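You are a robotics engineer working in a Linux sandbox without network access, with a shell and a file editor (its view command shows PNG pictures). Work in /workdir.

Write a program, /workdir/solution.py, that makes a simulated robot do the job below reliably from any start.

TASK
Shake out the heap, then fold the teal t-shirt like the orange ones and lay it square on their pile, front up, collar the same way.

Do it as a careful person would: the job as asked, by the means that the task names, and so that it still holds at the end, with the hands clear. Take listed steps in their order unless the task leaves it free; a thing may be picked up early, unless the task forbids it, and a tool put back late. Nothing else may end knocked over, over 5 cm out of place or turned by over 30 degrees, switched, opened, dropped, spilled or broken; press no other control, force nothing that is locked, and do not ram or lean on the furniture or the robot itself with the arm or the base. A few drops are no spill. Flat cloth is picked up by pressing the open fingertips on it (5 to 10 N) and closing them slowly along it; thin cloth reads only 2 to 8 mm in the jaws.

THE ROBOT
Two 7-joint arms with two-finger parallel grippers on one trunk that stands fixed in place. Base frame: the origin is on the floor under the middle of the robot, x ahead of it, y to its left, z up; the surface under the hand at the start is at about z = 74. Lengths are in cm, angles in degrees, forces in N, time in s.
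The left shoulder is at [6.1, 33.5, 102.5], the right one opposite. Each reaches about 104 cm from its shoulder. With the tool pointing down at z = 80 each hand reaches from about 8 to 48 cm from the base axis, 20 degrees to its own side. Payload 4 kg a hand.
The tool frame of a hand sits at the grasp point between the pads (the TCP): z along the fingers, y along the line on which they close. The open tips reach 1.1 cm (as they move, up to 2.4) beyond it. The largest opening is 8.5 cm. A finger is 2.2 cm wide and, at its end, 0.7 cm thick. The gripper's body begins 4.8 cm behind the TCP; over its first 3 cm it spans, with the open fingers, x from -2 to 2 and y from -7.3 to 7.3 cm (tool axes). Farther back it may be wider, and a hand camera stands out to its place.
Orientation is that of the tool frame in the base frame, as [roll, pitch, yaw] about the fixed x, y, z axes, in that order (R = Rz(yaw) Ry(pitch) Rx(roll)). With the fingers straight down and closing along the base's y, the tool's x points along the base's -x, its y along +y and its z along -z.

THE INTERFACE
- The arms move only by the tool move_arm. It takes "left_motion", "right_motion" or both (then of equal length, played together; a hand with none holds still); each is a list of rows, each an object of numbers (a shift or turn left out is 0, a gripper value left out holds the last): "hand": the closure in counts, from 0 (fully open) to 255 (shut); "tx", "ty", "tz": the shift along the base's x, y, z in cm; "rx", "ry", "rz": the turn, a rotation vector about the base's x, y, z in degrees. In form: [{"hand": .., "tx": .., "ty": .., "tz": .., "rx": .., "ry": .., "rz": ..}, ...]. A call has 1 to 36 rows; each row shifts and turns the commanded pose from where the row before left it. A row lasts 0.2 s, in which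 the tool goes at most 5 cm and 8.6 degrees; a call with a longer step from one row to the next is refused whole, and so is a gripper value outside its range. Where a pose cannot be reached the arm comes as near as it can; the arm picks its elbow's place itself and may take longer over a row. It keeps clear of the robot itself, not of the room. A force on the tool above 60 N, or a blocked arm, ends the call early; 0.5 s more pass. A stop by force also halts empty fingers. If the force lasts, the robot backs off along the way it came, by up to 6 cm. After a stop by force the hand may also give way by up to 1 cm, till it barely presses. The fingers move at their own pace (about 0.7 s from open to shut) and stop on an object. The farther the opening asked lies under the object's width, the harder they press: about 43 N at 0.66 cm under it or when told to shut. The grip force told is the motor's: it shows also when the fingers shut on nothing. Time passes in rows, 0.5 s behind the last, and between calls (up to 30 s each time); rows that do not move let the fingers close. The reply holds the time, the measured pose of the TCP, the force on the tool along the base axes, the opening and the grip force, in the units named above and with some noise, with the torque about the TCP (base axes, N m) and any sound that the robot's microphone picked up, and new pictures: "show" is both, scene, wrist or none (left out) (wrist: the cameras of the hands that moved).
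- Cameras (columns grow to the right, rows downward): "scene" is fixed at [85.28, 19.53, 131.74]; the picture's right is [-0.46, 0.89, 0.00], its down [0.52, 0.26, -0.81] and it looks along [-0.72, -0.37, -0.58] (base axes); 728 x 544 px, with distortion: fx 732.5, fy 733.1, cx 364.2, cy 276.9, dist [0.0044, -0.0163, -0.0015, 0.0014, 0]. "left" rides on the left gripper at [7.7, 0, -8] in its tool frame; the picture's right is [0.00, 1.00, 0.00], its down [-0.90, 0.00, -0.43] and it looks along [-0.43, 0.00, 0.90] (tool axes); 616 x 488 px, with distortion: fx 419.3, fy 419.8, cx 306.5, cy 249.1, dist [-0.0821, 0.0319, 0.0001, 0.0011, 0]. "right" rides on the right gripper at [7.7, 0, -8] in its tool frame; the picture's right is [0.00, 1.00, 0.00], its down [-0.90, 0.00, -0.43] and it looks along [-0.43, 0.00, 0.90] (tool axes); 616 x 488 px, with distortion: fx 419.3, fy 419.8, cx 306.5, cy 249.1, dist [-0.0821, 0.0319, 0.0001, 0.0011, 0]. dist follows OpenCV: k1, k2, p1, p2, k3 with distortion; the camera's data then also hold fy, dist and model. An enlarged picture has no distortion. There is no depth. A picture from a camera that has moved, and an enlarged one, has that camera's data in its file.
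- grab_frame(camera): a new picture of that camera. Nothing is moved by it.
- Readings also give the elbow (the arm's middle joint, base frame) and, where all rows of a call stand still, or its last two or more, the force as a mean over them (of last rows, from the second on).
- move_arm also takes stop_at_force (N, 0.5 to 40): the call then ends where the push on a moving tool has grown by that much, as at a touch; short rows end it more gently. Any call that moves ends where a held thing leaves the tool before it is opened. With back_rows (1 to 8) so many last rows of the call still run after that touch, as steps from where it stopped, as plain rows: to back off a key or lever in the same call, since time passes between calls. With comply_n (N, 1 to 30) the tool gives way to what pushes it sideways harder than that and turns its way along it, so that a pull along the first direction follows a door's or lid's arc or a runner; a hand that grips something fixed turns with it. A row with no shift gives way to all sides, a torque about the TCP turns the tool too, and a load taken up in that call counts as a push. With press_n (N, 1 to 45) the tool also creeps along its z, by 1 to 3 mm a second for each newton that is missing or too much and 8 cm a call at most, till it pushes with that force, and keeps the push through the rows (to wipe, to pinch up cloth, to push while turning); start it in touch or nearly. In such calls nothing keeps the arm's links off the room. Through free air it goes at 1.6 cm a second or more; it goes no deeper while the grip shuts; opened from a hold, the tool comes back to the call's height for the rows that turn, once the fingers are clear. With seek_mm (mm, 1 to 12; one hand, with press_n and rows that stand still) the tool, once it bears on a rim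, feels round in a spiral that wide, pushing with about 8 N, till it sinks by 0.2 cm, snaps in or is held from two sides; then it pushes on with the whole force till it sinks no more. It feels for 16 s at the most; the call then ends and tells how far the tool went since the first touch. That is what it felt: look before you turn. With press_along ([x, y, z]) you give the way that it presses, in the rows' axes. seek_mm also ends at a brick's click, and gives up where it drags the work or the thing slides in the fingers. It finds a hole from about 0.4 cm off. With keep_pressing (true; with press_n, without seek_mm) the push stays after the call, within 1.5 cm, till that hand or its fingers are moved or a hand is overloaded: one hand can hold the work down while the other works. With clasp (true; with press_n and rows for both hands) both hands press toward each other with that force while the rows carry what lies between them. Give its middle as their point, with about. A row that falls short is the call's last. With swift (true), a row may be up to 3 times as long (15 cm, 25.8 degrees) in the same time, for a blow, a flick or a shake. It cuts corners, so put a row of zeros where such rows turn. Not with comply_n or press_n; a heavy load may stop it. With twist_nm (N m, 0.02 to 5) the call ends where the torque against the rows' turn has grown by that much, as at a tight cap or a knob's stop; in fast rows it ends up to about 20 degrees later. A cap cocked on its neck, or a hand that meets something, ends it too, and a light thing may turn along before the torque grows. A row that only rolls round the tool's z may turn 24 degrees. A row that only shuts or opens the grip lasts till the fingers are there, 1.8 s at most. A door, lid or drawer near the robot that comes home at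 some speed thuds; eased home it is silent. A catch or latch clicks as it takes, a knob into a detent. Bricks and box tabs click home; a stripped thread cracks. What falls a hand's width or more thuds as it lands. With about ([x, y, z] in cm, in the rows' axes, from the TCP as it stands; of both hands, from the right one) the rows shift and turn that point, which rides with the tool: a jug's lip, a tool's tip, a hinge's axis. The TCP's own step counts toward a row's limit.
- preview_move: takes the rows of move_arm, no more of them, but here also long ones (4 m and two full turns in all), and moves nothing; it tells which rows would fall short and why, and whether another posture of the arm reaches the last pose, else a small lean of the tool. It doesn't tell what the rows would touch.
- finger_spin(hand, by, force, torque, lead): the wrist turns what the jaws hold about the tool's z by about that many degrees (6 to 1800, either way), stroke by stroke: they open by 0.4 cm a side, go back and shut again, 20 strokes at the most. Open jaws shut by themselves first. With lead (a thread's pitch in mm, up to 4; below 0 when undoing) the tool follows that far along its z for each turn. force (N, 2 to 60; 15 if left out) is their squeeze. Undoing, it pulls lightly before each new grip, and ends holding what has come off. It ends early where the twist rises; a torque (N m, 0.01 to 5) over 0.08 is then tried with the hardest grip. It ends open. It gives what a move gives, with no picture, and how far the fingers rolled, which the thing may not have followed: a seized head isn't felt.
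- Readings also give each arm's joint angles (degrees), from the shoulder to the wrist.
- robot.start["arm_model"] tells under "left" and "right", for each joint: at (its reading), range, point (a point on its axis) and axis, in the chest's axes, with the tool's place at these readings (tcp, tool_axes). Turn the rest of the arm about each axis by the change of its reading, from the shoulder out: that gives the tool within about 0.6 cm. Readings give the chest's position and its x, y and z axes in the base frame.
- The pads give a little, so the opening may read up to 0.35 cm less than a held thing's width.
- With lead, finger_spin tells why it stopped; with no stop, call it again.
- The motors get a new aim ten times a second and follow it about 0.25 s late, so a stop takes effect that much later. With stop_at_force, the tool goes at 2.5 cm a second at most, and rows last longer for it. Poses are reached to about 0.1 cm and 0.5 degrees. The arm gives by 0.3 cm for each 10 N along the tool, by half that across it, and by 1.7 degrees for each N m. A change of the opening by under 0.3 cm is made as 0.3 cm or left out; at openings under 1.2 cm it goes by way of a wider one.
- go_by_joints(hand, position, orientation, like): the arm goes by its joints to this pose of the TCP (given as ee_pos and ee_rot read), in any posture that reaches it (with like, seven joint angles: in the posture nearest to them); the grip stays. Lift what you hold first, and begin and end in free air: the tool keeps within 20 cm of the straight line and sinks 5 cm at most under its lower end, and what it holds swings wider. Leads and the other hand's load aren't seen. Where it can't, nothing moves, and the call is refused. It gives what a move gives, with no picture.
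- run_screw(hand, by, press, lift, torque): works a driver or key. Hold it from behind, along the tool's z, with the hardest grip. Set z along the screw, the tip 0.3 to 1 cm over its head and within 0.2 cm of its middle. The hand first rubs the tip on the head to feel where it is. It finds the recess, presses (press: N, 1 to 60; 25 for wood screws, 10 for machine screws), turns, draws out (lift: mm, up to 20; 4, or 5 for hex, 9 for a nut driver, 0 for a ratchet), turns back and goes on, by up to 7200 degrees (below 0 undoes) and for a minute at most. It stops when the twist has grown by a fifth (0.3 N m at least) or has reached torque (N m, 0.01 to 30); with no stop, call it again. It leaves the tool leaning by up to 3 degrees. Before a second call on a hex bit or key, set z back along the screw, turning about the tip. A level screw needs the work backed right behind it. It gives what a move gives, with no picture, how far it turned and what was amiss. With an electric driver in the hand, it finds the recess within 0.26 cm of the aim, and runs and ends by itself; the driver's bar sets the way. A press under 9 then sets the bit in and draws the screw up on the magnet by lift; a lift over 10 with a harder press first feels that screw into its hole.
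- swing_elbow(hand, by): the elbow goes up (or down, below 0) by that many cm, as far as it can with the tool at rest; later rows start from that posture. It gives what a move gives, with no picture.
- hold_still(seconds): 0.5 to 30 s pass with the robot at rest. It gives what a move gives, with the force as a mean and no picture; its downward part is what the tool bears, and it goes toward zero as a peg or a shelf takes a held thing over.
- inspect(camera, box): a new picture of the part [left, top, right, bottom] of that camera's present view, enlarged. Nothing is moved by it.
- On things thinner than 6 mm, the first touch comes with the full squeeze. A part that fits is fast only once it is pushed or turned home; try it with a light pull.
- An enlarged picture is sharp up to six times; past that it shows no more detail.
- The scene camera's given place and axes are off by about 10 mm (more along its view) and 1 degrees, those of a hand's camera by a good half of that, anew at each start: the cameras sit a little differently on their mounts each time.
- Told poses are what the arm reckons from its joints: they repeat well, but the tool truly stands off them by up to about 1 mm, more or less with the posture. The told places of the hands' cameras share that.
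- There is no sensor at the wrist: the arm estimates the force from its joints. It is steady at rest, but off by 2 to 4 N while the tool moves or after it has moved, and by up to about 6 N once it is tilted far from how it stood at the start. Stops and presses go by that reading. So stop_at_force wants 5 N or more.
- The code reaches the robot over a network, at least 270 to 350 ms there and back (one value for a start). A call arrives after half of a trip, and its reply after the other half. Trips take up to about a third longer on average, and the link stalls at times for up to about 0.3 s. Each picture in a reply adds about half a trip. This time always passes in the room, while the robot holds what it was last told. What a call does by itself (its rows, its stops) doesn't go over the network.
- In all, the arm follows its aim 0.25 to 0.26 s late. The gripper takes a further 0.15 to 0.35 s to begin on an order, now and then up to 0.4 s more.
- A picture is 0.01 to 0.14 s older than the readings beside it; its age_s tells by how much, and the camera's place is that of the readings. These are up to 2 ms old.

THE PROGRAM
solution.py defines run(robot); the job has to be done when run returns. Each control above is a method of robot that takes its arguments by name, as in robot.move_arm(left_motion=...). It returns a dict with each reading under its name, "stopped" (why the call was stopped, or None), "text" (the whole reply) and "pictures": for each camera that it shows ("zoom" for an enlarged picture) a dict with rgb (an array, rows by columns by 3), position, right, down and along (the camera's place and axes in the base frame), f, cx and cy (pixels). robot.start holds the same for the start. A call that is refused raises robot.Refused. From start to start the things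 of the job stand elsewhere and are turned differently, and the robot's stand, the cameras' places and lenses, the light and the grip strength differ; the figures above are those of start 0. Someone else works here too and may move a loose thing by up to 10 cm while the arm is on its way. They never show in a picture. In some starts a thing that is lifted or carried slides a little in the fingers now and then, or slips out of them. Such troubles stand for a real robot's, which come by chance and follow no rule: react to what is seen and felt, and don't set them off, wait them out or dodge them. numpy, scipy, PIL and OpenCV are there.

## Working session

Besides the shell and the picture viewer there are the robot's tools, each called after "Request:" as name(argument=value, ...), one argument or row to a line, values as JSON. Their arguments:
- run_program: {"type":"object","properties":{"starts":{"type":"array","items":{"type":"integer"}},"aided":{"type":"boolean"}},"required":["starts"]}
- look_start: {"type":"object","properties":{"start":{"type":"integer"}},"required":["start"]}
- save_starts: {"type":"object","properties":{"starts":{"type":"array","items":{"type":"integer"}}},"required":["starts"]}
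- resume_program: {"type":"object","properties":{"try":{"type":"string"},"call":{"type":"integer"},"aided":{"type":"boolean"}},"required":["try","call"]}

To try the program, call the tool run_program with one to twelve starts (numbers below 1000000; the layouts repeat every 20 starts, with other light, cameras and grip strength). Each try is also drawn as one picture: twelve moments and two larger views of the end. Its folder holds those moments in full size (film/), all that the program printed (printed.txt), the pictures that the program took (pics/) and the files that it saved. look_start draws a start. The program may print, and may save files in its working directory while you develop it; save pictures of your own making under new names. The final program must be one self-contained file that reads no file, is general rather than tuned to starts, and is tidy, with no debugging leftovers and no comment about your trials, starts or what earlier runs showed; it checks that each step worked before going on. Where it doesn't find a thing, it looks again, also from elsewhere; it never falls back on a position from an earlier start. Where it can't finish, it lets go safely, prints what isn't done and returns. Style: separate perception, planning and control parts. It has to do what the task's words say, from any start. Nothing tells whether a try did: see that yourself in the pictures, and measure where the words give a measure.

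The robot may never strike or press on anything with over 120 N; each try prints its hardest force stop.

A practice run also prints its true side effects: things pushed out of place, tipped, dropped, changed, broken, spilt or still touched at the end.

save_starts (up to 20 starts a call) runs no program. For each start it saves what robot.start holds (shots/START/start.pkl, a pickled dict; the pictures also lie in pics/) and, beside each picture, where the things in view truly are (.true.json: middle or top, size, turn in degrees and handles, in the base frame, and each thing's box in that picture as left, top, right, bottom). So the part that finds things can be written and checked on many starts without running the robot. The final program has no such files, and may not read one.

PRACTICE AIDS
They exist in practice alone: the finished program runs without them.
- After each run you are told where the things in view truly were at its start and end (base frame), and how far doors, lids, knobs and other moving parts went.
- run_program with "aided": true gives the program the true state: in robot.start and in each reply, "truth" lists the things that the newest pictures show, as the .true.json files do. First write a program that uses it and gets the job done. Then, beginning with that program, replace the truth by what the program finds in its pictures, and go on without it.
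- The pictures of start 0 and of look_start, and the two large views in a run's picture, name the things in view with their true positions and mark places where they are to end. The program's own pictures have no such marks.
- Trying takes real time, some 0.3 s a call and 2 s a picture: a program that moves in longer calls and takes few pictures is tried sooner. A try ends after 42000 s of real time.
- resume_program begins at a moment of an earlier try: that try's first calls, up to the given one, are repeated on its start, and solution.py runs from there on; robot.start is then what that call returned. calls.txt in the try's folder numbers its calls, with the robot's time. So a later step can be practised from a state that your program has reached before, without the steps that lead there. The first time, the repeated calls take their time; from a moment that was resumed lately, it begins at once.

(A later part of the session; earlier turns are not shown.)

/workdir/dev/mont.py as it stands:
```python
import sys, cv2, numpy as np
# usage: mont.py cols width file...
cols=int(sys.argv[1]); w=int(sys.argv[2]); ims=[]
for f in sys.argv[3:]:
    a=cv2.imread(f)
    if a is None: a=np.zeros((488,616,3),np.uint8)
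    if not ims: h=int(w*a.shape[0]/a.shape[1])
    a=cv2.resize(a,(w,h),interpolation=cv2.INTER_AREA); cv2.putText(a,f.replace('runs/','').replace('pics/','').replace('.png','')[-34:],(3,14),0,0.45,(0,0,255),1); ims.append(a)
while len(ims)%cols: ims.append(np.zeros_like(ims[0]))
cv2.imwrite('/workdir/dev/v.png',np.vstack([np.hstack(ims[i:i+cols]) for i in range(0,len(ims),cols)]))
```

```bash
cd /workdir && cut -c1-420 runs/012_start4/printed.txt | sed 's/ g[0-9.]* q7/ q7/g'; python dev/mont.py 3 600 $(ls runs/012_start4/pics/*.png | tail -n +3)
```

```text
   strip [29.6 -1.8] 5.6 len 43.1 off 0.3 [19.4 19.4 19.  18.7 18.6 18.6 18.5 18.1 17.7 17.1 16. ]
DO fold in half {'left': ([70.9, 9.3, 76.3, 95.6, 0.0, 0.0], [34.6, 5.7, 78.7, 95.6, 0.0, 0.0]), 'right': ([70.8, -4.8, 76.3, -84.4, 0.0, 2.0], [35.9, -8.2, 78.7, -84.4, 0.0, 0.0])}
   t=238.4 real=124 n=24 {} None | l [70.9, 9.3, 77.4] F[0.7, -0.2, 1.2] w4.8 q7=-123.3 el[44, 24, 117] | r [70.8, -4.7, 77.5] F[-0.6, 0.1, -0.8] w4.85 q7=-109.8 el[44, -20, 116] |
   t=244.5 real=180 n=3 {'press_n': 7.0} None | l [70.9, 9.2, 76.8] F[-0.3, 1.5, 7.1] w0.25 q7=-123.3 el[44, 24, 117] | r [70.8, -4.6, 76.7] F[-1.1, -1.7, 7.1] w0.4 q7=-109.8 el[44, -20, 116] |
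   t=248.6 real=215 n=16 {'show': 'scene'} None | l [34.5, 5.8, 78.3] F[-1.1, 1.4, 2.2] w0.25 q7=-156.6 el[27, 20, 136] | r [35.8, -8.3, 78.0] F[0.7, 1.3, 0.3] w0.4 q7=-133.2 el[27, -20, 137] |
   t=250.3 real=231 n=1 {} None | l [34.5, 5.8, 78.3] F[-1.5, 1.4, 2.2] w3.05 q7=-156.5 el[28, 20, 136] | r [35.9, -8.2, 78.0] F[0.5, 0.5, -0.1] w3.0 q7=-133.1 el[27, -20, 137] |
   t=252.3 real=246 n=6 {} None | l [31.0, 5.4, 90.7] F[-0.1, 2.9, 0.7] w3.05 q7=-149.1 el[17, 25, 142] | r [32.4, -8.5, 90.8] F[0.6, -0.2, -2.2] w3.0 q7=-131.7 el[17, -26, 143] |
STEP half_folds True
   t=256.1 real=249 n=15 {'show': 'wrist'} None | l [47.0, 15.1, 125.9] F[-0.7, 2.7, 1.7] w8.53 q7=-32.1 el[9, 32, 144] | r [47.0, -15.0, 126.0] F[0.2, 0.0, -1.7] w8.53 q7=-31.7 el[9, -32, 144] |
LOOK 1 t 256.1 active 20 {'centre': [42.3, -0.5, 75.3], 'corners': [[32.3, 8.2, 74.6], [32.8, -11.2, 74.3], [52.4, -8.9, 76.0], [50.5, 9.6, 75.4]], 'top_z': 78.2, 'own_corners': [[32.3, 3.2, 74.9], [34.1, -4.4, 74.9], [38.0, -2.1, 76.5], [41.3, -1.7, 75.5]], 'lies_open': 0.28, 'neck': [30.8, -1.5, 74.2]}
   packet [41.1 -0.6] -176.4 [22.2 19.8] fill 0.92
   t=259.2 real=252 n=7 {'show': 'wrist'} None | l [42.9, 35.9, 117.0] F[-0.8, 0.3, 2.1] w8.53 q7=4.5 el[-2, 34, 144] | r [47.0, -15.0, 126.0] F[0.3, -0.2, -3.1] w8.53 q7=-32.0 el[9, -32, 144] |
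LOOK 2 t 259.2 active 20 {'centre': [42.3, -0.5, 75.3], 'corners': [[32.3, 8.2, 74.6], [32.8, -11.2, 74.3], [52.4, -8.9, 76.0], [50.5, 9.6, 75.4]], 'top_z': 78.2, 'own_corners': [[32.3, 3.2, 74.9], [34.1, -4.4, 74.9], [38.0, -2.1, 76.5], [41.3, -1.7, 75.5]], 'lies_open': 0.28, 'neck': [30.8, -1.5, 74.2]}
DO carry to the pile {'right': ([50.7, -7.8, 76.2, 93.6, -1.3, 20.0], [36.7, 31.9, 83.0, 65.3, 8.4, 18.2]), 'left': ([49.5, 6.9, 76.3, 93.6, 0.0, 0.0], [42.6, 45.4, 83.1, 65.3, 0.0, 0.0])}
   t=266.1 real=263 n=24 {} None | l [49.5, 6.9, 77.5] F[-1.0, 2.2, 3.0] w4.8 q7=-126.2 el[32, 19, 132] | r [50.7, -7.9, 77.4] F[-0.9, -1.1, 0.2] w4.8 q7=77.7 el[37, -32, 131] |
   t=268.7 real=297 n=3 {'press_n': 7.0} None | r [50.8, -7.6, 77.2] F[-1.2, -1.2, 7.1] w0.65 q7=77.6 el[37, -32, 131] | l [49.6, 6.9, 77.4] F[-0.3, 2.6, 6.8] w0.72 q7=-126.3 el[32, 19, 132] |
   t=272.7 real=350 n=12 {'show': 'scene'} None | l [62.5, 36.2, 105.9] F[-0.2, 0.2, 0.4] w0.68 q7=-63.9 el[31, 36, 136] | r [56.5, 22.4, 105.3] F[-0.4, -0.2, -2.0] w0.6 q7=18.9 el[30, -13, 130] |
   t=275.9 real=400 n=10 {'show': 'scene'} None | l [42.7, 45.4, 83.2] F[0.5, -0.3, 5.9] w0.72 q7=-50.1 el[24, 41, 139] | r [36.7, 31.8, 83.0] F[2.6, 0.7, -2.1] w0.6 q7=-2.9 el[22, -3, 127] |
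   t=278.9 real=451 n=1 {} None | r [36.8, 32.0, 83.0] F[-0.3, -0.7, -1.7] w3.0 q7=-2.9 el[22, -3, 127] | l [42.7, 45.5, 83.2] F[-1.1, 1.6, 1.1] w3.0 q7=-50.6 el[24, 41, 139] |
   t=280.9 real=471 n=6 {} None | l [39.2, 46.9, 94.9] F[-0.9, 1.7, 1.5] w3.0 q7=-43.6 el[15, 38, 143] | r [33.4, 33.3, 95.0] F[-1.0, -0.8, -2.0] w3.0 q7=-5.2 el[19, -5, 131] |
STEP carries True
   t=285.4 real=475 n=15 {'show': 'wrist'} None | l [47.1, 15.2, 126.0] F[0.0, 0.8, 1.0] w8.53 q7=-34.3 el[10, 33, 144] | r [47.1, -14.8, 125.9] F[0.3, 0.7, -2.0] w8.53 q7=-30.0 el[9, -31, 144] |
LOOK 3 t 285.4 active 42 {'centre': [45.4, 36.5, 80.4], 'corners': [[33.0, 32.4, 81.3], [51.0, 22.4, 78.6], [58.8, 39.9, 79.7], [40.8, 49.2, 81.2]], 'top_z': 82.5, 'own_corners': [[53.6, 39.5, 79.8], [49.7, 28.1, 79.7], [49.8, 33.1, 79.3], [48.5, 34.4, 81.2]], 'lies_open': 0.32, 'neck': [56.6, 30.7, 78.8]}
   t=289.3 real=478 n=7 {'show': 'wrist'} None | l [42.9, 35.7, 117.0] F[0.7, 1.9, 1.5] w8.53 q7=10.2 el[-1, 31, 144] | r [47.0, -15.0, 126.0] F[0.4, -0.1, -1.2] w8.53 q7=-29.8 el[9, -31, 144] |
LOOK 4 t 289.3 active 42 {'centre': [45.4, 36.5, 80.4], 'corners': [[33.0, 32.4, 81.3], [51.0, 22.4, 78.6], [58.8, 39.9, 79.7], [40.8, 49.2, 81.2]], 'top_z': 82.5, 'own_corners': [[53.6, 39.5, 79.8], [49.7, 28.1, 79.7], [49.8, 33.1, 79.3], [48.5, 34.4, 81.2]], 'lies_open': 0.32, 'neck': [56.6, 30.7, 78.8]}
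   t=295.1 real=484 n=11 {'show': 'wrist'} None | l [42.0, 10.1, 98.0] F[0.3, 1.5, 1.5] w8.53 q7=-148.7 el[25, 13, 134] | r [47.0, -14.9, 126.0] F[0.0, -0.3, -2.8] w8.53 q7=-29.8 el[9, -31, 144] |
                                                                                                                                                                                                                                                                                                                                                                                                                                    
```

View /workdir/dev/v.png

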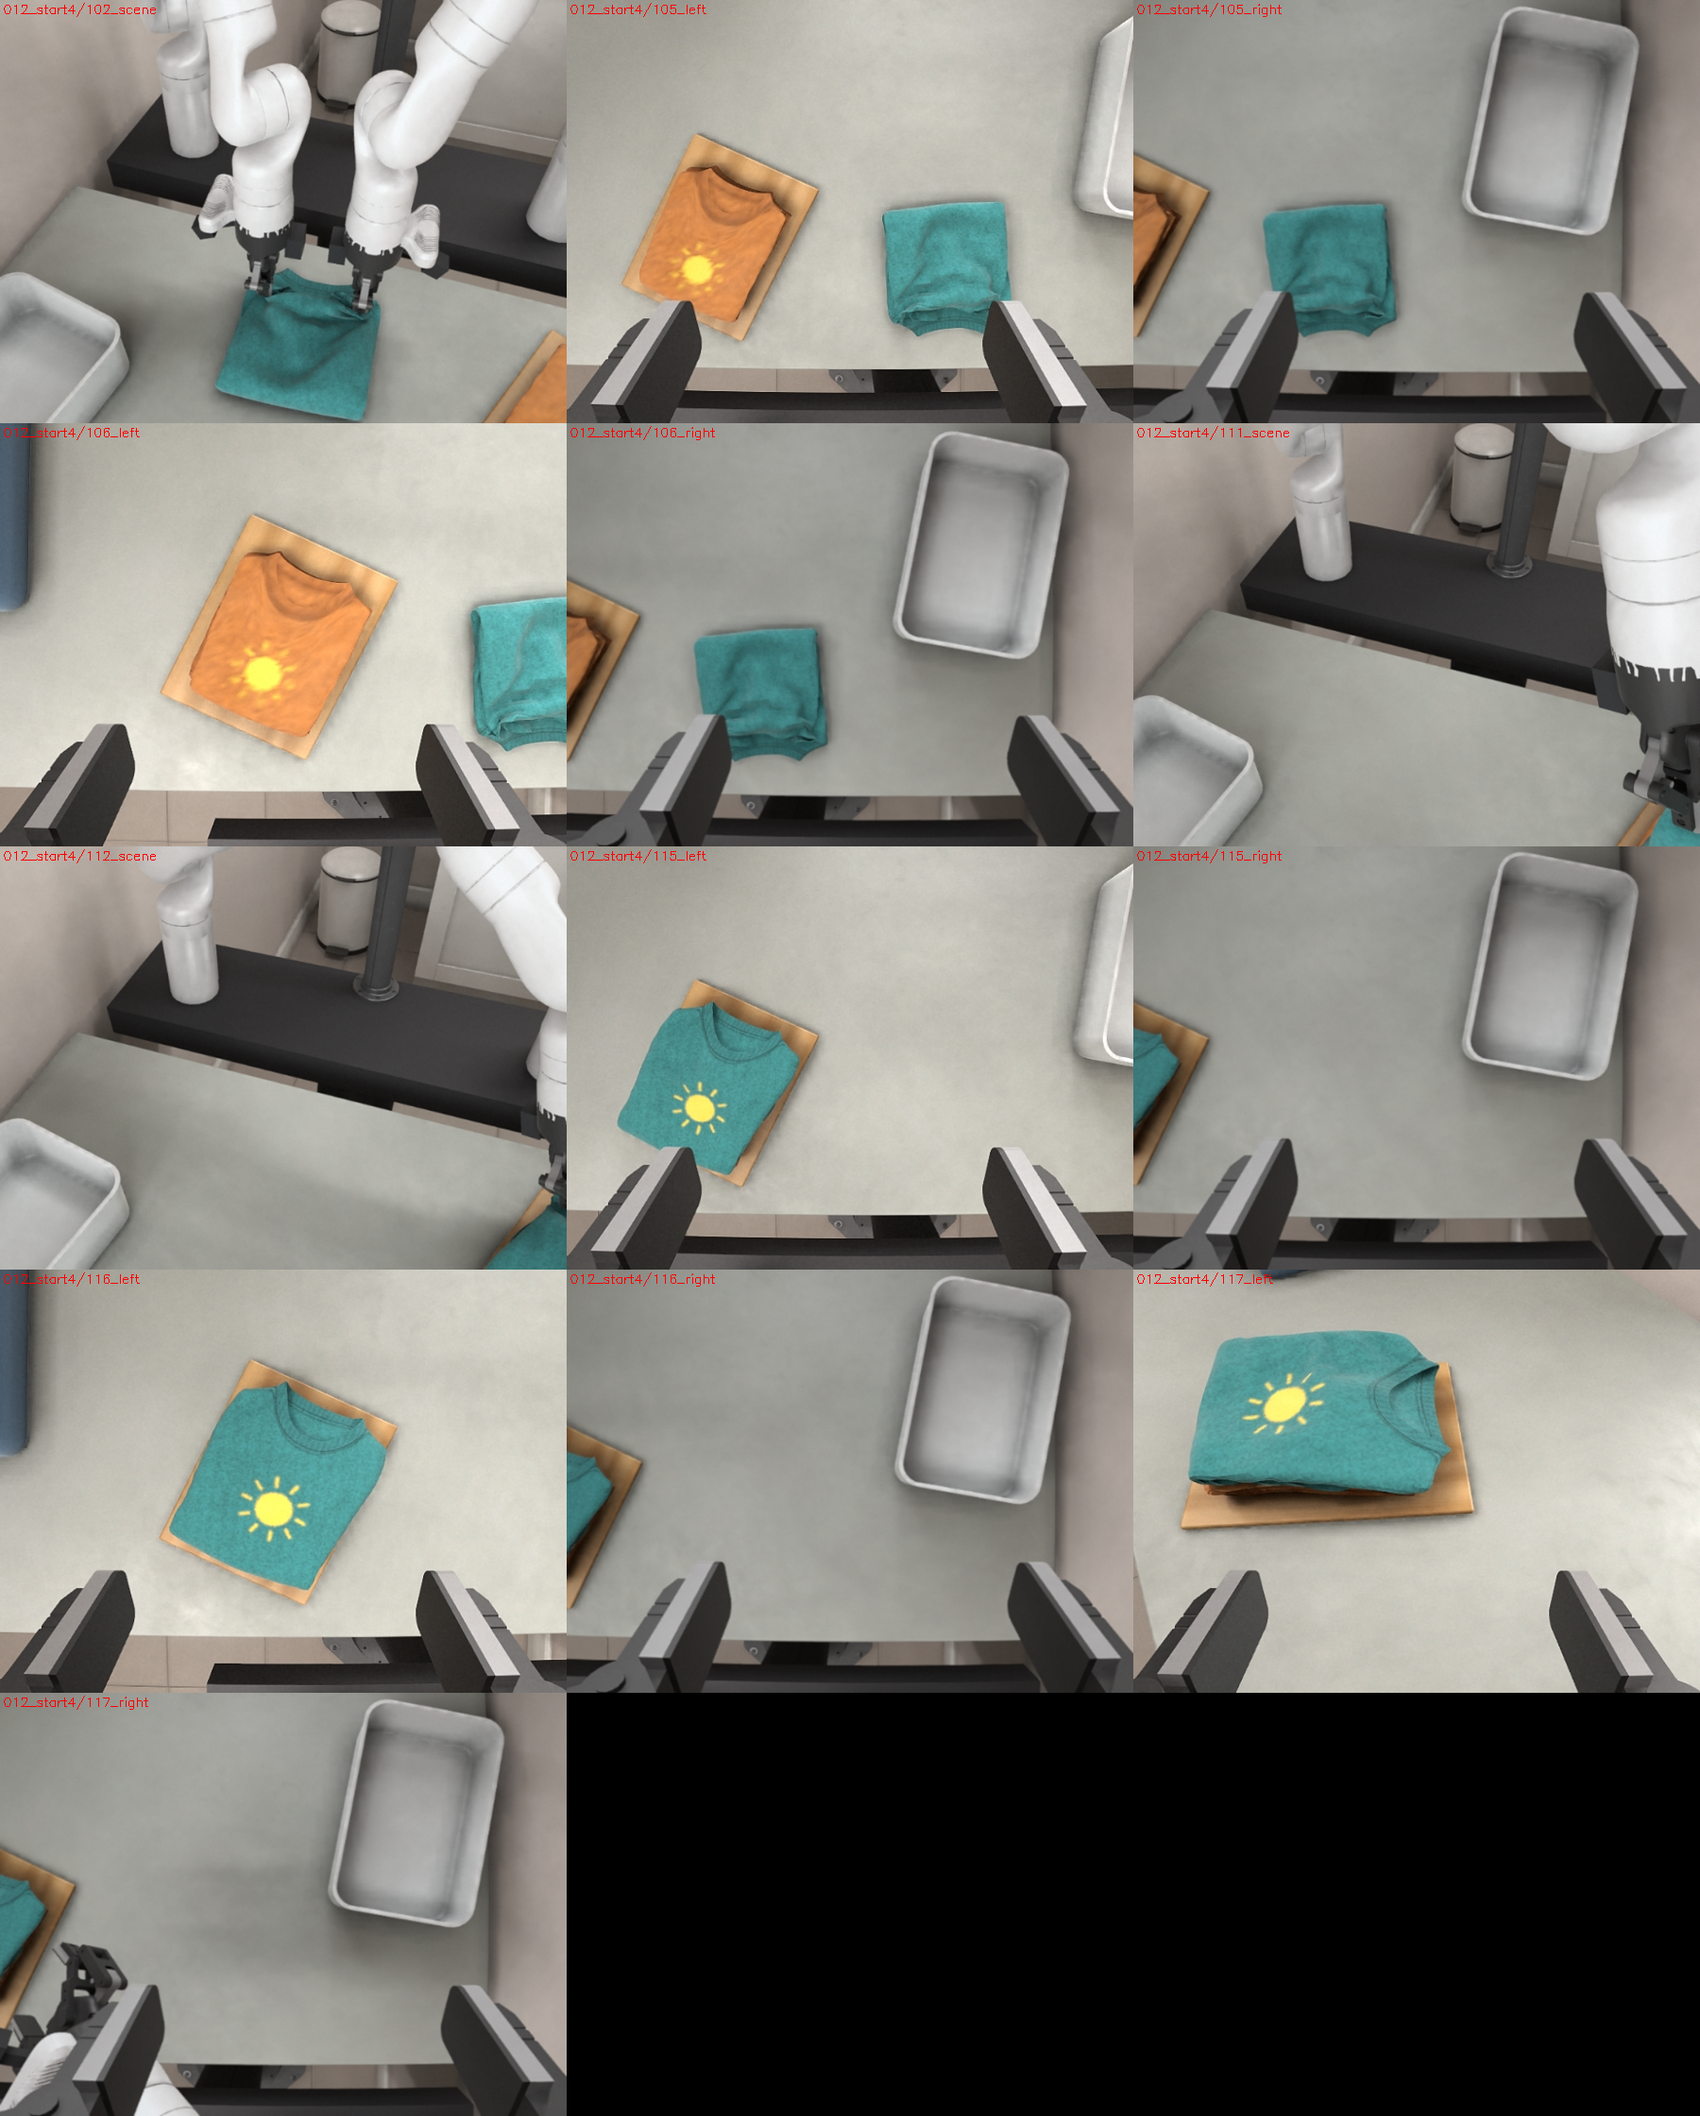

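```bash
cd /workdir && wc -l src/* && cat src/a_head.py src/b_perception.py
```

```text
   88 src/a_head.py
  544 src/b_perception.py
  213 src/c_arms.py
  180 src/d_handlings.py
  163 src/e_control.py
  229 src/f_task.py
 1417 total
"""Shake out a heaped t-shirt, fold it like the ones on the pile and lay it on them.

The shirt is hung up and shaken, spread face down, folded at both sides and then
in half, and carried to the pile. Each step is chosen from fresh pictures of the
two hand cameras, so a step that went wrong is seen and done again.
Lengths are in cm and angles in degrees, in the robot's base frame.
"""
from contextlib import suppress
from dataclasses import dataclass, replace
from itertools import islice, permutations, product

import cv2
import numpy as np
from scipy.optimize import least_squares
from scipy.spatial import cKDTree
from scipy.spatial.transform import Rotation

SIDES = ("left", "right")
OUTWARD = {"left": 1.0, "right": -1.0}
TABLE_Z = 74.0


# ----------------------------------------------------------------------------
# Plane geometry
# ----------------------------------------------------------------------------

def unit(v):
    v = np.asarray(v, float)
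    return v / (np.linalg.norm(v, axis=-1, keepdims=True) + 1e-9)


def heading(v):
    return float(np.degrees(np.arctan2(v[1], v[0])))


def direction(angle):
    return np.array([np.cos(np.radians(angle)), np.sin(np.radians(angle))])


def leftward(v):
    """The vector(s) turned a quarter turn counter-clockwise."""
    v = np.asarray(v, float)
    return np.stack([-v[..., 1], v[..., 0]], axis=-1)


def wrap(angle, half=180.0):
    return (angle + half) % (2 * half) - half


def distance(a, b):
    return np.linalg.norm(np.asarray(a, float) - b, axis=-1)


@dataclass
class Frame:
    """A place and a heading on the table."""
    origin: np.ndarray
    angle: float

    @property
    def axes(self):
        ahead = direction(self.angle)
        return np.array([ahead, leftward(ahead)])

    def to_world(self, points):
        return self.origin + np.asarray(points, float) @ self.axes

    def to_local(self, points):
        return (np.asarray(points, float) - self.origin) @ self.axes.T


def resample(polygon, step):
    """Evenly spaced points round a closed polygon, with their outward normals."""
    ring = np.vstack([polygon, polygon[:1]]).astype(float)
    if cv2.contourArea(ring.astype(np.float32), oriented=True) < 0:
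        ring = ring[::-1]
    along = np.r_[0, np.cumsum(distance(ring[1:], ring[:-1]))]

    def at(s):
        return np.column_stack([np.interp(s % along[-1], along, ring[:, k]) for k in (0, 1)])

    s = np.linspace(0, along[-1], max(8, round(along[-1] / step)), endpoint=False)
    return at(s), -leftward(unit(at(s + 0.6) - at(s - 0.6)))


def rectangle(length, width):
    return np.array([[1, 1], [-1, 1], [-1, -1], [1, -1]]) * [length / 2, width / 2]


# ----------------------------------------------------------------------------
# Perception: cameras
# ----------------------------------------------------------------------------

CELL = 0.2
MAP_ORIGIN = np.array([10.0, -70.0])
MAP_SHAPE = (500, 750)
MAP_POINTS = MAP_ORIGIN + CELL * np.indices(MAP_SHAPE, np.float32).transpose(1, 2, 0)


def camera_axes(picture):
    return np.column_stack([picture["right"], picture["down"], picture["along"]])


def project(picture, points):
    """Pixel column and row of points in a picture; far off it for points out of view."""
    local = (points - picture["position"]).astype(np.float32) @ camera_axes(picture).astype(np.float32)
    depth = np.maximum(local[..., 2], 0.01)
    x, y = local[..., 0] / depth, local[..., 1] / depth
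    r2 = np.minimum(x * x + y * y, 2.0)
    k1, k2, p1, p2, k3 = (float(k) for k in picture["dist"])
    gain = 1 + r2 * (k1 + r2 * (k2 + r2 * k3))
    column = picture["f"] * (x * gain + 2 * p1 * x * y + p2 * (r2 + 2 * x * x)) + picture["cx"]
    row = picture["fy"] * (y * gain + p1 * (r2 + 2 * y * y) + 2 * p2 * x * y) + picture["cy"]
    return np.where(r2 < 2.0, column, -99).astype(np.float32), row.astype(np.float32)


def pixel_rays(picture, pixels):
    """Unit rays through pixels, in the camera's own axes."""
    lens = np.array([[picture["f"], 0, picture["cx"]], [0, picture["fy"], picture["cy"]], [0, 0, 1]])
    flat = cv2.undistortPoints(np.array(pixels, float).reshape(-1, 1, 2), lens, np.array(picture["dist"], float))
    return unit(np.column_stack([flat.reshape(-1, 2), np.ones(len(flat))]))


def remounted(picture, mount):
    """The picture with its camera shifted and turned by a mount correction."""
    axes = camera_axes(picture)
    turned = axes @ Rotation.from_rotvec(mount[3:], degrees=True).as_matrix()
    return dict(picture, position=picture["position"] + axes @ mount[:3],
                right=turned[:, 0], down=turned[:, 1], along=turned[:, 2])


def finger_zone(picture):
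    """The two lower corners of a hand camera's picture, where the open fingers show."""
    height, width = picture["rgb"].shape[:2]
    zone = np.zeros((height, width), np.uint8)
    corner = np.array([[0, 0.70], [0.12, 0.58], [0.33, 0.58], [0.34, 0.80], [0.27, 1], [0, 1]])
    for outline in (corner, [1, 0] + corner * [-1, 1]):
        cv2.fillPoly(zone, [np.round(outline * [width, height]).astype(np.int32)], 1)
    return zone > 0


def match_features(pictures):
    """Pairs of rays to the same spot: both pictures' indices and both rays."""
    sift = cv2.SIFT_create(900, contrastThreshold=0.008)
    found = []
    for index, picture in enumerate(pictures):
        grey = cv2.GaussianBlur(cv2.cvtColor(picture["rgb"], cv2.COLOR_RGB2GRAY), (0, 0), 0.7)
        spots, looks = sift.detectAndCompute(grey, np.uint8(~finger_zone(picture)))
        if len(spots) > 10:
            found.append((index, pixel_rays(picture, [spot.pt for spot in spots]), looks))
    pairs = []
    for n, (i, rays_i, looks_i) in enumerate(found):
        for j, rays_j, looks_j in found[:n]:
            for best, second in cv2.BFMatcher().knnMatch(looks_i, looks_j, k=2):
                if best.distance < 0.75 * second.distance:
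                    pairs.append((i, j, rays_i[best.queryIdx], rays_j[best.trainIdx]))
    return [np.array(column) for column in zip(*pairs)]


def calibrate_mounts(shots):
    """Mount corrections of both hand cameras that make rays to the same spots meet.

    Returns None if the (side, picture) shots don't agree on enough spots.
    """
    matches = match_features([picture for _, picture in shots])
    if not matches:
        return None
    i, j, rays_i, rays_j = matches

    def misses(x):
        mounts = dict(zip(SIDES, x.reshape(2, 6)))
        pictures = [remounted(picture, mounts[side]) for side, picture in shots]
        places = np.array([picture["position"] for picture in pictures])
        axes = np.array([camera_axes(picture) for picture in pictures])
        a, b = np.einsum("nij,nj->ni", axes[i], rays_i), np.einsum("nij,nj->ni", axes[j], rays_j)
        base, normal = places[j] - places[i], np.cross(a, b)
        spread = np.linalg.norm(normal, axis=1) + 1e-9
        reach = np.sum(np.cross(base, b) * normal, axis=1) / spread ** 2
        pixels = 300 * np.sum(base * normal, axis=1) / spread / (np.abs(reach) + 1)
        height = places[i, 2] + reach * a[:, 2] - TABLE_Z
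        return pixels, (spread > 0.12) & (height > -6) & (height < 16)

    x = np.zeros(12)
    for gate in (25.0, 4.0, 1.5):
        pixels, usable = misses(x)
        keep = usable & (np.abs(pixels) < gate)
        x = least_squares(lambda v: np.r_[misses(v)[0][keep], v / 1.2], x, loss="soft_l1", f_scale=gate / 4).x
    if keep.sum() < 100 or np.abs(x).max() > 3:
        return None
    return dict(zip(SIDES, x.reshape(2, 6)))


# ----------------------------------------------------------------------------
# Perception: the table seen from above
# ----------------------------------------------------------------------------

def balanced_colours(rgb):
    """Red, green and blue planes with the colour cast of the grey table taken out."""
    image = cv2.GaussianBlur(rgb, (0, 0), 0.8).astype(np.float32) + 4
    sample = image[::4, ::4].reshape(-1, 3)
    grey = sample[(sample.max(1) < 1.4 * sample.min(1)) & (sample[:, 1] > 70) & (sample.max(1) < 250)]
    if len(grey) > 200:
        cast = np.median(grey, axis=0)
        image *= cast.mean() / cast
    return image.transpose(2, 0, 1)


class Overhead:
    """Hand camera pictures of one moment, projected onto level planes."""

    def __init__(self, pictures):
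        self.pictures = list(pictures)
        self.layers = [self._classify(picture) for picture in self.pictures]
        self._maps = {}

    @staticmethod
    def _classify(picture):
        r, g, b = balanced_colours(picture["rgb"])
        layers = {
            "teal": (g > 1.3 * r) & (b < 1.22 * g) & (b > 0.72 * g) & (g > 22),
            "yellow": (g > 0.78 * r) & (g > 1.75 * b) & (r > 0.85 * g) & (g > 80),
            "orange": (r > 1.42 * g) & (r > 2.0 * b) & (r > 45),
            "warm": (r > 1.12 * g) & (r > 1.5 * b) & (r > 60),
        }
        layers["seen"] = ~finger_zone(picture) | layers["teal"] | layers["yellow"] | layers["warm"]
        layers = {name: layer.astype(np.float32) for name, layer in layers.items()}
        layers["shade"] = np.log(r + g + b)
        return layers

    def planes(self, name, height):
        """One layer of every picture, as it falls on the plane so high above the table."""
        if height not in self._maps:
            points = np.dstack([MAP_POINTS, np.full(MAP_SHAPE, TABLE_Z + height, np.float32)])
            self._maps[height] = [project(picture, points) for picture in self.pictures]
        return np.array([cv2.remap(layers[name], *pixels, cv2.INTER_LINEAR)
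                         for layers, pixels in zip(self.layers, self._maps[height])])

    def seen(self, height):
        return self.planes("seen", height) > 0.99

    def mask(self, names, height):
        """Where every camera that sees the spot finds one of these colours."""
        seen = self.seen(height)
        found = sum(self.planes(name, height) for name in names) > 0.5
        return (found | ~seen).all(axis=0) & found.any(axis=0)

    def ridges(self, height):
        """How much brighter than their surroundings thin lines on a plane are."""
        seen = np.array([cv2.erode(np.uint8(plane), np.ones((9, 9), np.uint8)) for plane in self.seen(height)])
        disc = cv2.getStructuringElement(cv2.MORPH_ELLIPSE, (11, 11))
        lines = [cv2.morphologyEx(cv2.GaussianBlur(shade, (0, 0), 1.0), cv2.MORPH_TOPHAT, disc)
                 for shade in self.planes("shade", height)]
        return (lines * seen).max(axis=0)


def cells(points):
    index = np.round((np.asarray(points) - MAP_ORIGIN) / CELL).astype(int)
    return np.clip(index[..., 0], 0, MAP_SHAPE[0] - 1), np.clip(index[..., 1], 0, MAP_SHAPE[1] - 1)


def painted(*polygons):
    mask = np.zeros(MAP_SHAPE, np.uint8)
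    for polygon in polygons:
        corners = np.round(8 * (polygon - MAP_ORIGIN)[:, ::-1] / CELL).astype(np.int32)
        cv2.fillPoly(mask, [corners], 1, shift=3)
    return mask > 0


@dataclass
class Patch:
    """The largest connected piece of a mask, with its holes filled."""
    mask: np.ndarray
    outline: np.ndarray
    normals: np.ndarray

    @classmethod
    def largest(cls, mask, least_area):
        mask = cv2.morphologyEx(np.uint8(mask), cv2.MORPH_CLOSE, np.ones((3, 3), np.uint8))
        mask = cv2.morphologyEx(mask, cv2.MORPH_OPEN, np.ones((3, 3), np.uint8))
        contours, _ = cv2.findContours(mask, cv2.RETR_EXTERNAL, cv2.CHAIN_APPROX_NONE)
        contour = max(contours, key=cv2.contourArea, default=None)
        if contour is None or cv2.contourArea(contour) * CELL ** 2 < least_area:
            return None
        polygon = MAP_ORIGIN + CELL * contour[:, 0, ::-1]
        return cls(painted(polygon), *resample(polygon, 0.4))

    @property
    def area(self):
        return self.mask.sum() * CELL ** 2

    @property
    def points(self):
        return MAP_POINTS[self.mask].astype(float)

    @property
    def centre(self):
        return self.points.mean(axis=0)


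def find_cloth(view, height=0.4):
    """The teal shirt; its yellow print counts as part of it."""
    teal = view.mask(["teal"], height)
    near = cv2.dilate(np.uint8(teal), np.ones((15, 15), np.uint8)) > 0
    return Patch.largest(teal | (view.mask(["teal", "yellow"], height) & near), 60)


def find_print(view, patch, height):
    """The middle of the yellow print on a patch, or None if little of it shows."""
    yellow = Patch.largest(view.mask(["yellow"], height) & patch.mask, 4)
    return None if yellow is None else yellow.centre


def find_table_edge(view):
    """x of the table's near edge: the farthest line across with the robot's dark foot before it."""
    shade, seen = view.planes("shade", 0.0), view.seen(0.0)
    rise = np.where(seen[:, 4:] & seen[:, :-4], shade[:, 4:] - shade[:, :-4], 0).max(axis=0)
    across = np.abs(MAP_POINTS[0, :, 1]) < 14
    x = MAP_POINTS[2:-2, 0, 0]
    found = x[((rise[:, across] > 0.25).mean(axis=1) > 0.75) & (x < 38)]
    return float(found[-1]) - 0.3 if len(found) else None


@dataclass
class Box:
    """A rectangle on the table, and how high the thing on it is."""
    frame: Frame
    size: np.ndarray
    height: float = 0.0

    @classmethod
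    def around(cls, points, height=0.0):
        """The smallest box round points, headed along its length."""
        centre, size, angle = cv2.minAreaRect(np.float32(points))
        return cls(Frame(np.array(centre), angle + 90 * (size[1] > size[0])), np.array(sorted(size)[::-1]), height)

    def headed(self, angle):
        """The same box with the side that is nearest to a heading as its length."""
        quarters = round(wrap(angle - self.frame.angle) / 90)
        return Box(Frame(self.frame.origin, wrap(self.frame.angle + 90 * quarters)), np.roll(self.size, quarters), self.height)

    @property
    def corners(self):
        return self.frame.to_world(rectangle(*self.size))

    def gap(self, xy, height=0.0):
        """Distance of points from the box; below zero inside it."""
        level = np.abs(self.frame.to_local(xy)) - self.size / 2
        beyond = np.dstack(np.broadcast_arrays(level[..., 0], level[..., 1], height - self.height))
        gaps = np.linalg.norm(np.maximum(beyond, 0), axis=-1) + np.minimum(beyond.max(axis=-1), 0)
        return gaps.reshape(level.shape[:-1])


TUB_SIZE, TUB_HEIGHT = np.array([32.0, 20.0]), 8.5


def find_tub(view):
    """The tub, from the straight parts of its bright rim; None if no rim is found."""
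    ridges = np.clip(view.ridges(TUB_HEIGHT) / 0.05 - 0.3, 0, 1)
    ridges = cv2.GaussianBlur(ridges, (0, 0), 1.5)
    rim = resample(rectangle(*(TUB_SIZE - 0.8)), 1.2)[0]
    rim = rim[distance(np.abs(rim), np.abs(rim).max(axis=0)) > 3]
    centres = np.stack(np.meshgrid(np.arange(40, 86, 0.6), np.arange(-58, -14, 0.6)), axis=-1).reshape(-1, 2)
    best, place = 0.0, None
    for angle in np.arange(-60, 61, 2.0):
        score = ridges[cells(centres[:, None] + Frame(np.zeros(2), angle).to_world(rim))].mean(axis=1)
        if score.max() > best:
            best, place = score.max(), Frame(centres[score.argmax()], angle)
    return Box(place, TUB_SIZE, TUB_HEIGHT) if best > 0.3 else None


PILE_HEIGHT, BOARD_HEIGHT = 4.8, 0.9
FOLDED_SIZE = np.array([22.9, 18.9])


def find_coloured(view, colour, height):
    """What shows of the board ("warm") or the pile ("orange") on the plane of its top."""
    return Patch.largest(view.mask([colour, "yellow"], height) & (MAP_POINTS[..., 0] > 15), 80)


def folded_shirt(view, patch, height):
    """Box of a folded shirt, headed from its print to its collar; None if no print shows."""
    box, sun = Box.around(patch.outline, height), find_print(view, patch, height)
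    return None if sun is None else box.headed(heading(box.frame.origin - sun))


def find_pile(view):
    """The top shirt of the orange pile; None if not all of it shows."""
    top = find_coloured(view, "orange", PILE_HEIGHT - 0.8)
    pile = top and folded_shirt(view, top, PILE_HEIGHT)
    return pile if pile and np.abs(pile.size - FOLDED_SIZE).max() < 2.5 else None


class Room:
    """What stands round the work place, as last seen."""

    def __init__(self):
        self.table_edge = None
        self.things = {}

    def update(self, view):
        tub = find_tub(view)
        if tub:
            self.things["tub"] = tub
        for colour, height in (("warm", BOARD_HEIGHT), ("orange", PILE_HEIGHT)):
            patch, known = find_coloured(view, colour, height), self.things.get(colour)
            if patch and (known is None or np.mean(known.gap(patch.outline) > 1.2) > 0.1):
                self.things[colour] = Box.around(patch.outline, height)

    @property
    def wall(self):
        """The y that the table surely reaches to on the right."""
        return min(-43.0, self.things["tub"].corners[:, 1].min()) if "tub" in self.things else -43.0

    def clearance(self, balls, without=()):
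        """Free room round each ball (x, y, height above the table, radius)."""
        gaps = [box.gap(balls[..., :2], balls[..., 2]) for name, box in self.things.items() if name not in without]
        return np.min([*gaps, balls[..., 1] - self.wall], axis=0) - balls[..., 3]


# ----------------------------------------------------------------------------
# Perception: the shirt's shape
# ----------------------------------------------------------------------------

# The flat shirt in its own frame: from the collar's tips down to the hem, and sideways.
SHIRT_LENGTH, HALF_WIDTH = 43.4, 15.9
TOP_EDGE = np.array([[1.7, 0], [1.3, 3.2], [0, 5.4], [1.2, 6.6], [4.6, 13.1], [10.5, 24.7]])
HALF_OUTLINE = np.array([*TOP_EDGE, [19.6, 20.4], [18.6, HALF_WIDTH], [SHIRT_LENGTH, HALF_WIDTH]])
SHIRT_OUTLINE = np.vstack([HALF_OUTLINE, HALF_OUTLINE[:0:-1] * [1, -1]])
SHIRT_POINTS, SHIRT_NORMALS = resample(SHIRT_OUTLINE, 0.8)
TELLING = np.where(SHIRT_POINTS[:, 0] < 4.6, 1.6, 1.0)
ON_BODY = (np.abs(SHIRT_POINTS[:, 1]) < 13.1) | (SHIRT_POINTS[:, 0] > 22)
CUFF = np.array([13.5, 23.3])
SEAM_END = np.array([SHIRT_LENGTH - 2.5, HALF_WIDTH])
FLANKS = (1, -1)


def mirrored(point, flank):
    """A point of the shirt on its flank +1 or -1."""
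    return np.asarray(point, float) * [1, flank]


def on_top_edge(sideways):
    return np.array([np.interp(abs(sideways), TOP_EDGE[:, 1], TOP_EDGE[:, 0]), sideways])


def edge_point(cloth, near, outward, span):
    """Where the line through a point leaves the cloth, if within span of that point."""
    line = near + np.arange(span, -span, -0.1)[:, None] * direction(outward)
    inside = cloth.mask[cells(line)]
    return None if inside[0] or not inside.any() else line[inside.argmax()]


def edge_points(cloth, frame, spots, outward, span):
    """The edge points near spots of a frame, along a heading in that frame; None unless all are there."""
    edges = [edge_point(cloth, near, frame.angle + outward, span) for near in frame.to_world(spots)]
    return None if any(edge is None for edge in edges) else np.array(edges)


def tip_at(cloth, point):
    """The nearest point of the cloth's outline and the heading in which it sticks out."""
    tip, points = cloth.outline[distance(cloth.outline, point).argmin()], cloth.points
    return tip, heading(tip - points[distance(points, tip) < 4].mean(axis=0))


def find_tips(cloth):
    """Points that stick out of the cloth, with the heading in which they do; farthest out first."""
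    tips = []
    for tip in cloth.outline[np.argsort(-distance(cloth.outline, cloth.centre))]:
        if all(distance(tip, other) > 6 for other, _ in tips):
            tips.append(tip_at(cloth, tip))
    return tips


def find_hem_corners(cloth):
    """Square corners between two long straight edges, as tips; the cleanest first."""
    ring = cloth.outline
    legs = [np.stack([np.roll(ring, way * steps, axis=0) - ring for steps in range(4, 37, 4)]) for way in (1, -1)]
    ways = [unit(leg[-1]) for leg in legs]
    crooked = np.max([np.abs(np.sum(leg * leftward(way), axis=-1)).max(axis=0) for leg, way in zip(legs, ways)], axis=0)
    skew = np.abs(np.sum(ways[0] * ways[1], axis=1))
    convex = np.sum((ways[0] + ways[1]) * cloth.normals, axis=1) < 0
    corners = []
    for index in np.argsort(crooked + skew):
        if convex[index] and crooked[index] < 0.8 and skew[index] < 0.25:
            if all(distance(ring[index], other) > 6 for other, _ in corners):
                corners.append(tip_at(cloth, ring[index]))
    return corners


def find_ends(cloth):
    """The two tips of the cloth that lie farthest apart."""
    apart = distance(cloth.outline[:, None], cloth.outline)
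    return [tip_at(cloth, cloth.outline[index]) for index in np.unravel_index(apart.argmax(), apart.shape)]


@dataclass
class Hold:
    """Two points of the top edge or of the hem, from which the shirt will hang open."""
    spots: np.ndarray       # in the shirt's own frame
    edges: np.ndarray       # on the table
    outward: float          # heading out of the cloth there

    @property
    def sense(self):
        """+1 at the hem, -1 at the top edge."""
        return np.sign(self.spots[0, 0] - SHIRT_LENGTH / 2)


class ShirtFit:
    """The flat shirt's outline laid over the part of the cloth's outline that it matches."""

    def __init__(self, cloth, frame, folded_flank=0):
        self.cloth, self.frame = cloth, frame
        self.tree = cKDTree(np.hstack([cloth.outline, 1.5 * cloth.normals]))
        self.unfolded = folded_flank * SHIRT_POINTS[:, 1] < 7
        for reach in (3.0, 2.0, 1.4, 1.0, 0.8, 0.8):
            self.frame = self._aligned(self.frame, TELLING * self.unfolded, reach)
        self.gaps = self._nearest(self.frame)[0]
        self.covered = (painted(self.frame.to_world(SHIRT_OUTLINE)) & cloth.mask).sum() * CELL ** 2
        self.score = 0.8 * np.exp(-(self.gaps / 1.1) ** 2) @ (TELLING * self.unfolded) + 0.04 * self.covered

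    @classmethod
    def best(cls, cloth, folded_flank=0):
        """Try the outline at all places along the cloth's own, and keep the best."""
        tree = cKDTree(np.hstack([cloth.outline, 2.5 * cloth.normals]))
        points, normals = SHIRT_POINTS[::4], SHIRT_NORMALS[::4]
        frames = []
        for i, j in product(range(0, len(cloth.outline), 5), range(0, len(points), 2)):
            frame = Frame(np.zeros(2), heading(cloth.normals[i]) - heading(normals[j]))
            frames.append(Frame(cloth.outline[i] - frame.to_world(points[j]), frame.angle))
        laid = np.array([np.hstack([f.to_world(points), 2.5 * normals @ f.axes]) for f in frames])
        gaps = tree.query(laid, distance_upper_bound=4.0)[0]
        starts = []
        for index in np.argsort(-np.exp(-(gaps / 2.0) ** 2) @ TELLING[::4])[:200]:
            frame = frames[index]
            if all(distance(frame.origin, f.origin) > 3 or abs(wrap(frame.angle - f.angle)) > 12 for f in starts):
                starts.append(frame)
        return max((cls(cloth, frame, folded_flank) for frame in starts[:20]), key=lambda fit: fit.score)

    def _nearest(self, frame):
        return self.tree.query(np.hstack([frame.to_world(SHIRT_POINTS), 1.5 * SHIRT_NORMALS @ frame.axes]))

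    def _aligned(self, frame, weights, reach):
        gaps, index = self._nearest(frame)
        points, normals = frame.to_world(SHIRT_POINTS), self.cloth.normals[index]
        weights = weights * np.exp(-(gaps / reach) ** 2) + 1e-9
        pivot = np.average(points, axis=0, weights=weights)
        rows = np.column_stack([normals, np.sum(leftward(points - pivot) * normals, axis=1)])
        errors = np.sum((self.cloth.outline[index] - points) * normals, axis=1)
        step = np.linalg.solve((rows.T * weights) @ rows + np.diag([0.3, 0.3, 30]), (rows.T * weights) @ errors)
        turn = Frame(pivot + step[:2], np.degrees(step[2]))
        return Frame(turn.to_world(frame.origin - pivot), wrap(frame.angle + turn.angle))

    def _near(self, spot, radius):
        """The frame that fits best round one spot of the shirt, and the share that matches there."""
        nearness = distance(SHIRT_POINTS, spot) / radius
        frame = self.frame
        for reach in (2.0, 1.2, 0.8):
            frame = self._aligned(frame, np.exp(-(nearness / 1.6) ** 2), reach)
        return frame, float(np.mean(self._nearest(frame)[0][nearness < 1] < 0.9))

    def _shoulder(self, frame, flank, widest):
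        """The spot and edge point farthest out on a shoulder up to which the top edge lies straight."""
        for out in np.arange(widest, 9.5, -1.0):
            spots = [on_top_edge(flank * (out + more)) for more in (0, -1.5, 1.5)]
            edges = edge_points(self.cloth, frame, spots, 180, 1.6)
            if edges is not None:
                return spots[0], edges[0]
        return None

    def shoulder_hold(self, widest):
        """The hold on both shoulders, if they and the collar lie free."""
        frame, share = self._near(TOP_EDGE[0], 15)
        shoulders = [self._shoulder(frame, flank, widest) for flank in FLANKS]
        if self.score < 85 or share < 0.75 or None in shoulders:
            return None
        return Hold(*map(np.array, zip(*shoulders)), frame.angle + 180)

    def hem_hold(self):
        """The hold on both ends of the hem, if it lies free."""
        frame, share = self._near([SHIRT_LENGTH, 0], 22)
        spots = np.array([[SHIRT_LENGTH, flank * (HALF_WIDTH - 1.8)] for flank in FLANKS])
        edges = edge_points(self.cloth, frame, spots, 0, 2.0)
        return None if self.score < 100 or share < 0.8 or edges is None else Hold(spots, edges, frame.angle)

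    @property
    def body_is_flat(self):
        """Whether collar, sides and hem are those of the shirt lying open, as far as it isn't folded."""
        return np.mean(self.gaps[ON_BODY & self.unfolded] < 1.4) > 0.92 and self.cloth.area - self.covered < 70

    def flank_edges(self, flank):
        """Edge points on the sleeve and by the hem of an open flank, or None."""
        outward = self.frame.angle + 90 * flank
        edges = [edge_point(self.cloth, self.frame.to_world(mirrored(spot, flank)), outward, span)
                 for spot, span in ((CUFF, 9.0), (SEAM_END, 2.5))]
        return None if any(edge is None for edge in edges) else np.array(edges)

    def sleeve_reach(self):
        """How far out the shorter-looking sleeve lies."""
        return min(side_edge(self.cloth, self.frame, flank)[2] for flank in FLANKS)


STATIONS = np.arange(6.5, SHIRT_LENGTH - 1, 3.5)


def side_edge(cloth, frame, flank):
    """How far out the cloth reaches on one flank, at the stations from shoulder to hem."""
    down, sideways = frame.to_local(cloth.outline).T
    return np.array([(flank * sideways[np.abs(down - station) < 1]).max(initial=0) for station in STATIONS])


@dataclass
class Strip:
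    """The shirt with both flanks folded in. Its frame lies at the collar's tips, on its middle line."""
    frame: Frame
    length: float
    widths: np.ndarray
    collar_offset: float

    @classmethod
    def of(cls, cloth, angle):
        """Measure a strip that runs about along a heading from its collar."""
        frame = Box.around(cloth.outline).frame
        frame = Frame(frame.origin, angle + wrap(frame.angle - angle, 90))
        for _ in range(2):
            frame = Frame(frame.to_world([frame.to_local(cloth.outline)[:, 0].min(), 0]), frame.angle)
            left, right = (side_edge(cloth, frame, flank) for flank in FLANKS)
            slope, offset = np.polyfit(STATIONS, (left - right) / 2, 1)
            frame = Frame(frame.to_world([0, offset]), frame.angle + np.degrees(slope))
        down, sideways = frame.to_local(cloth.outline).T
        tips = [sideways[half][down[half].argmin()] for half in (sideways > 0, sideways < 0)]
        return cls(frame, float(np.median(down[down > down.max() - 2.5])), left + right, float(np.mean(tips)))
```

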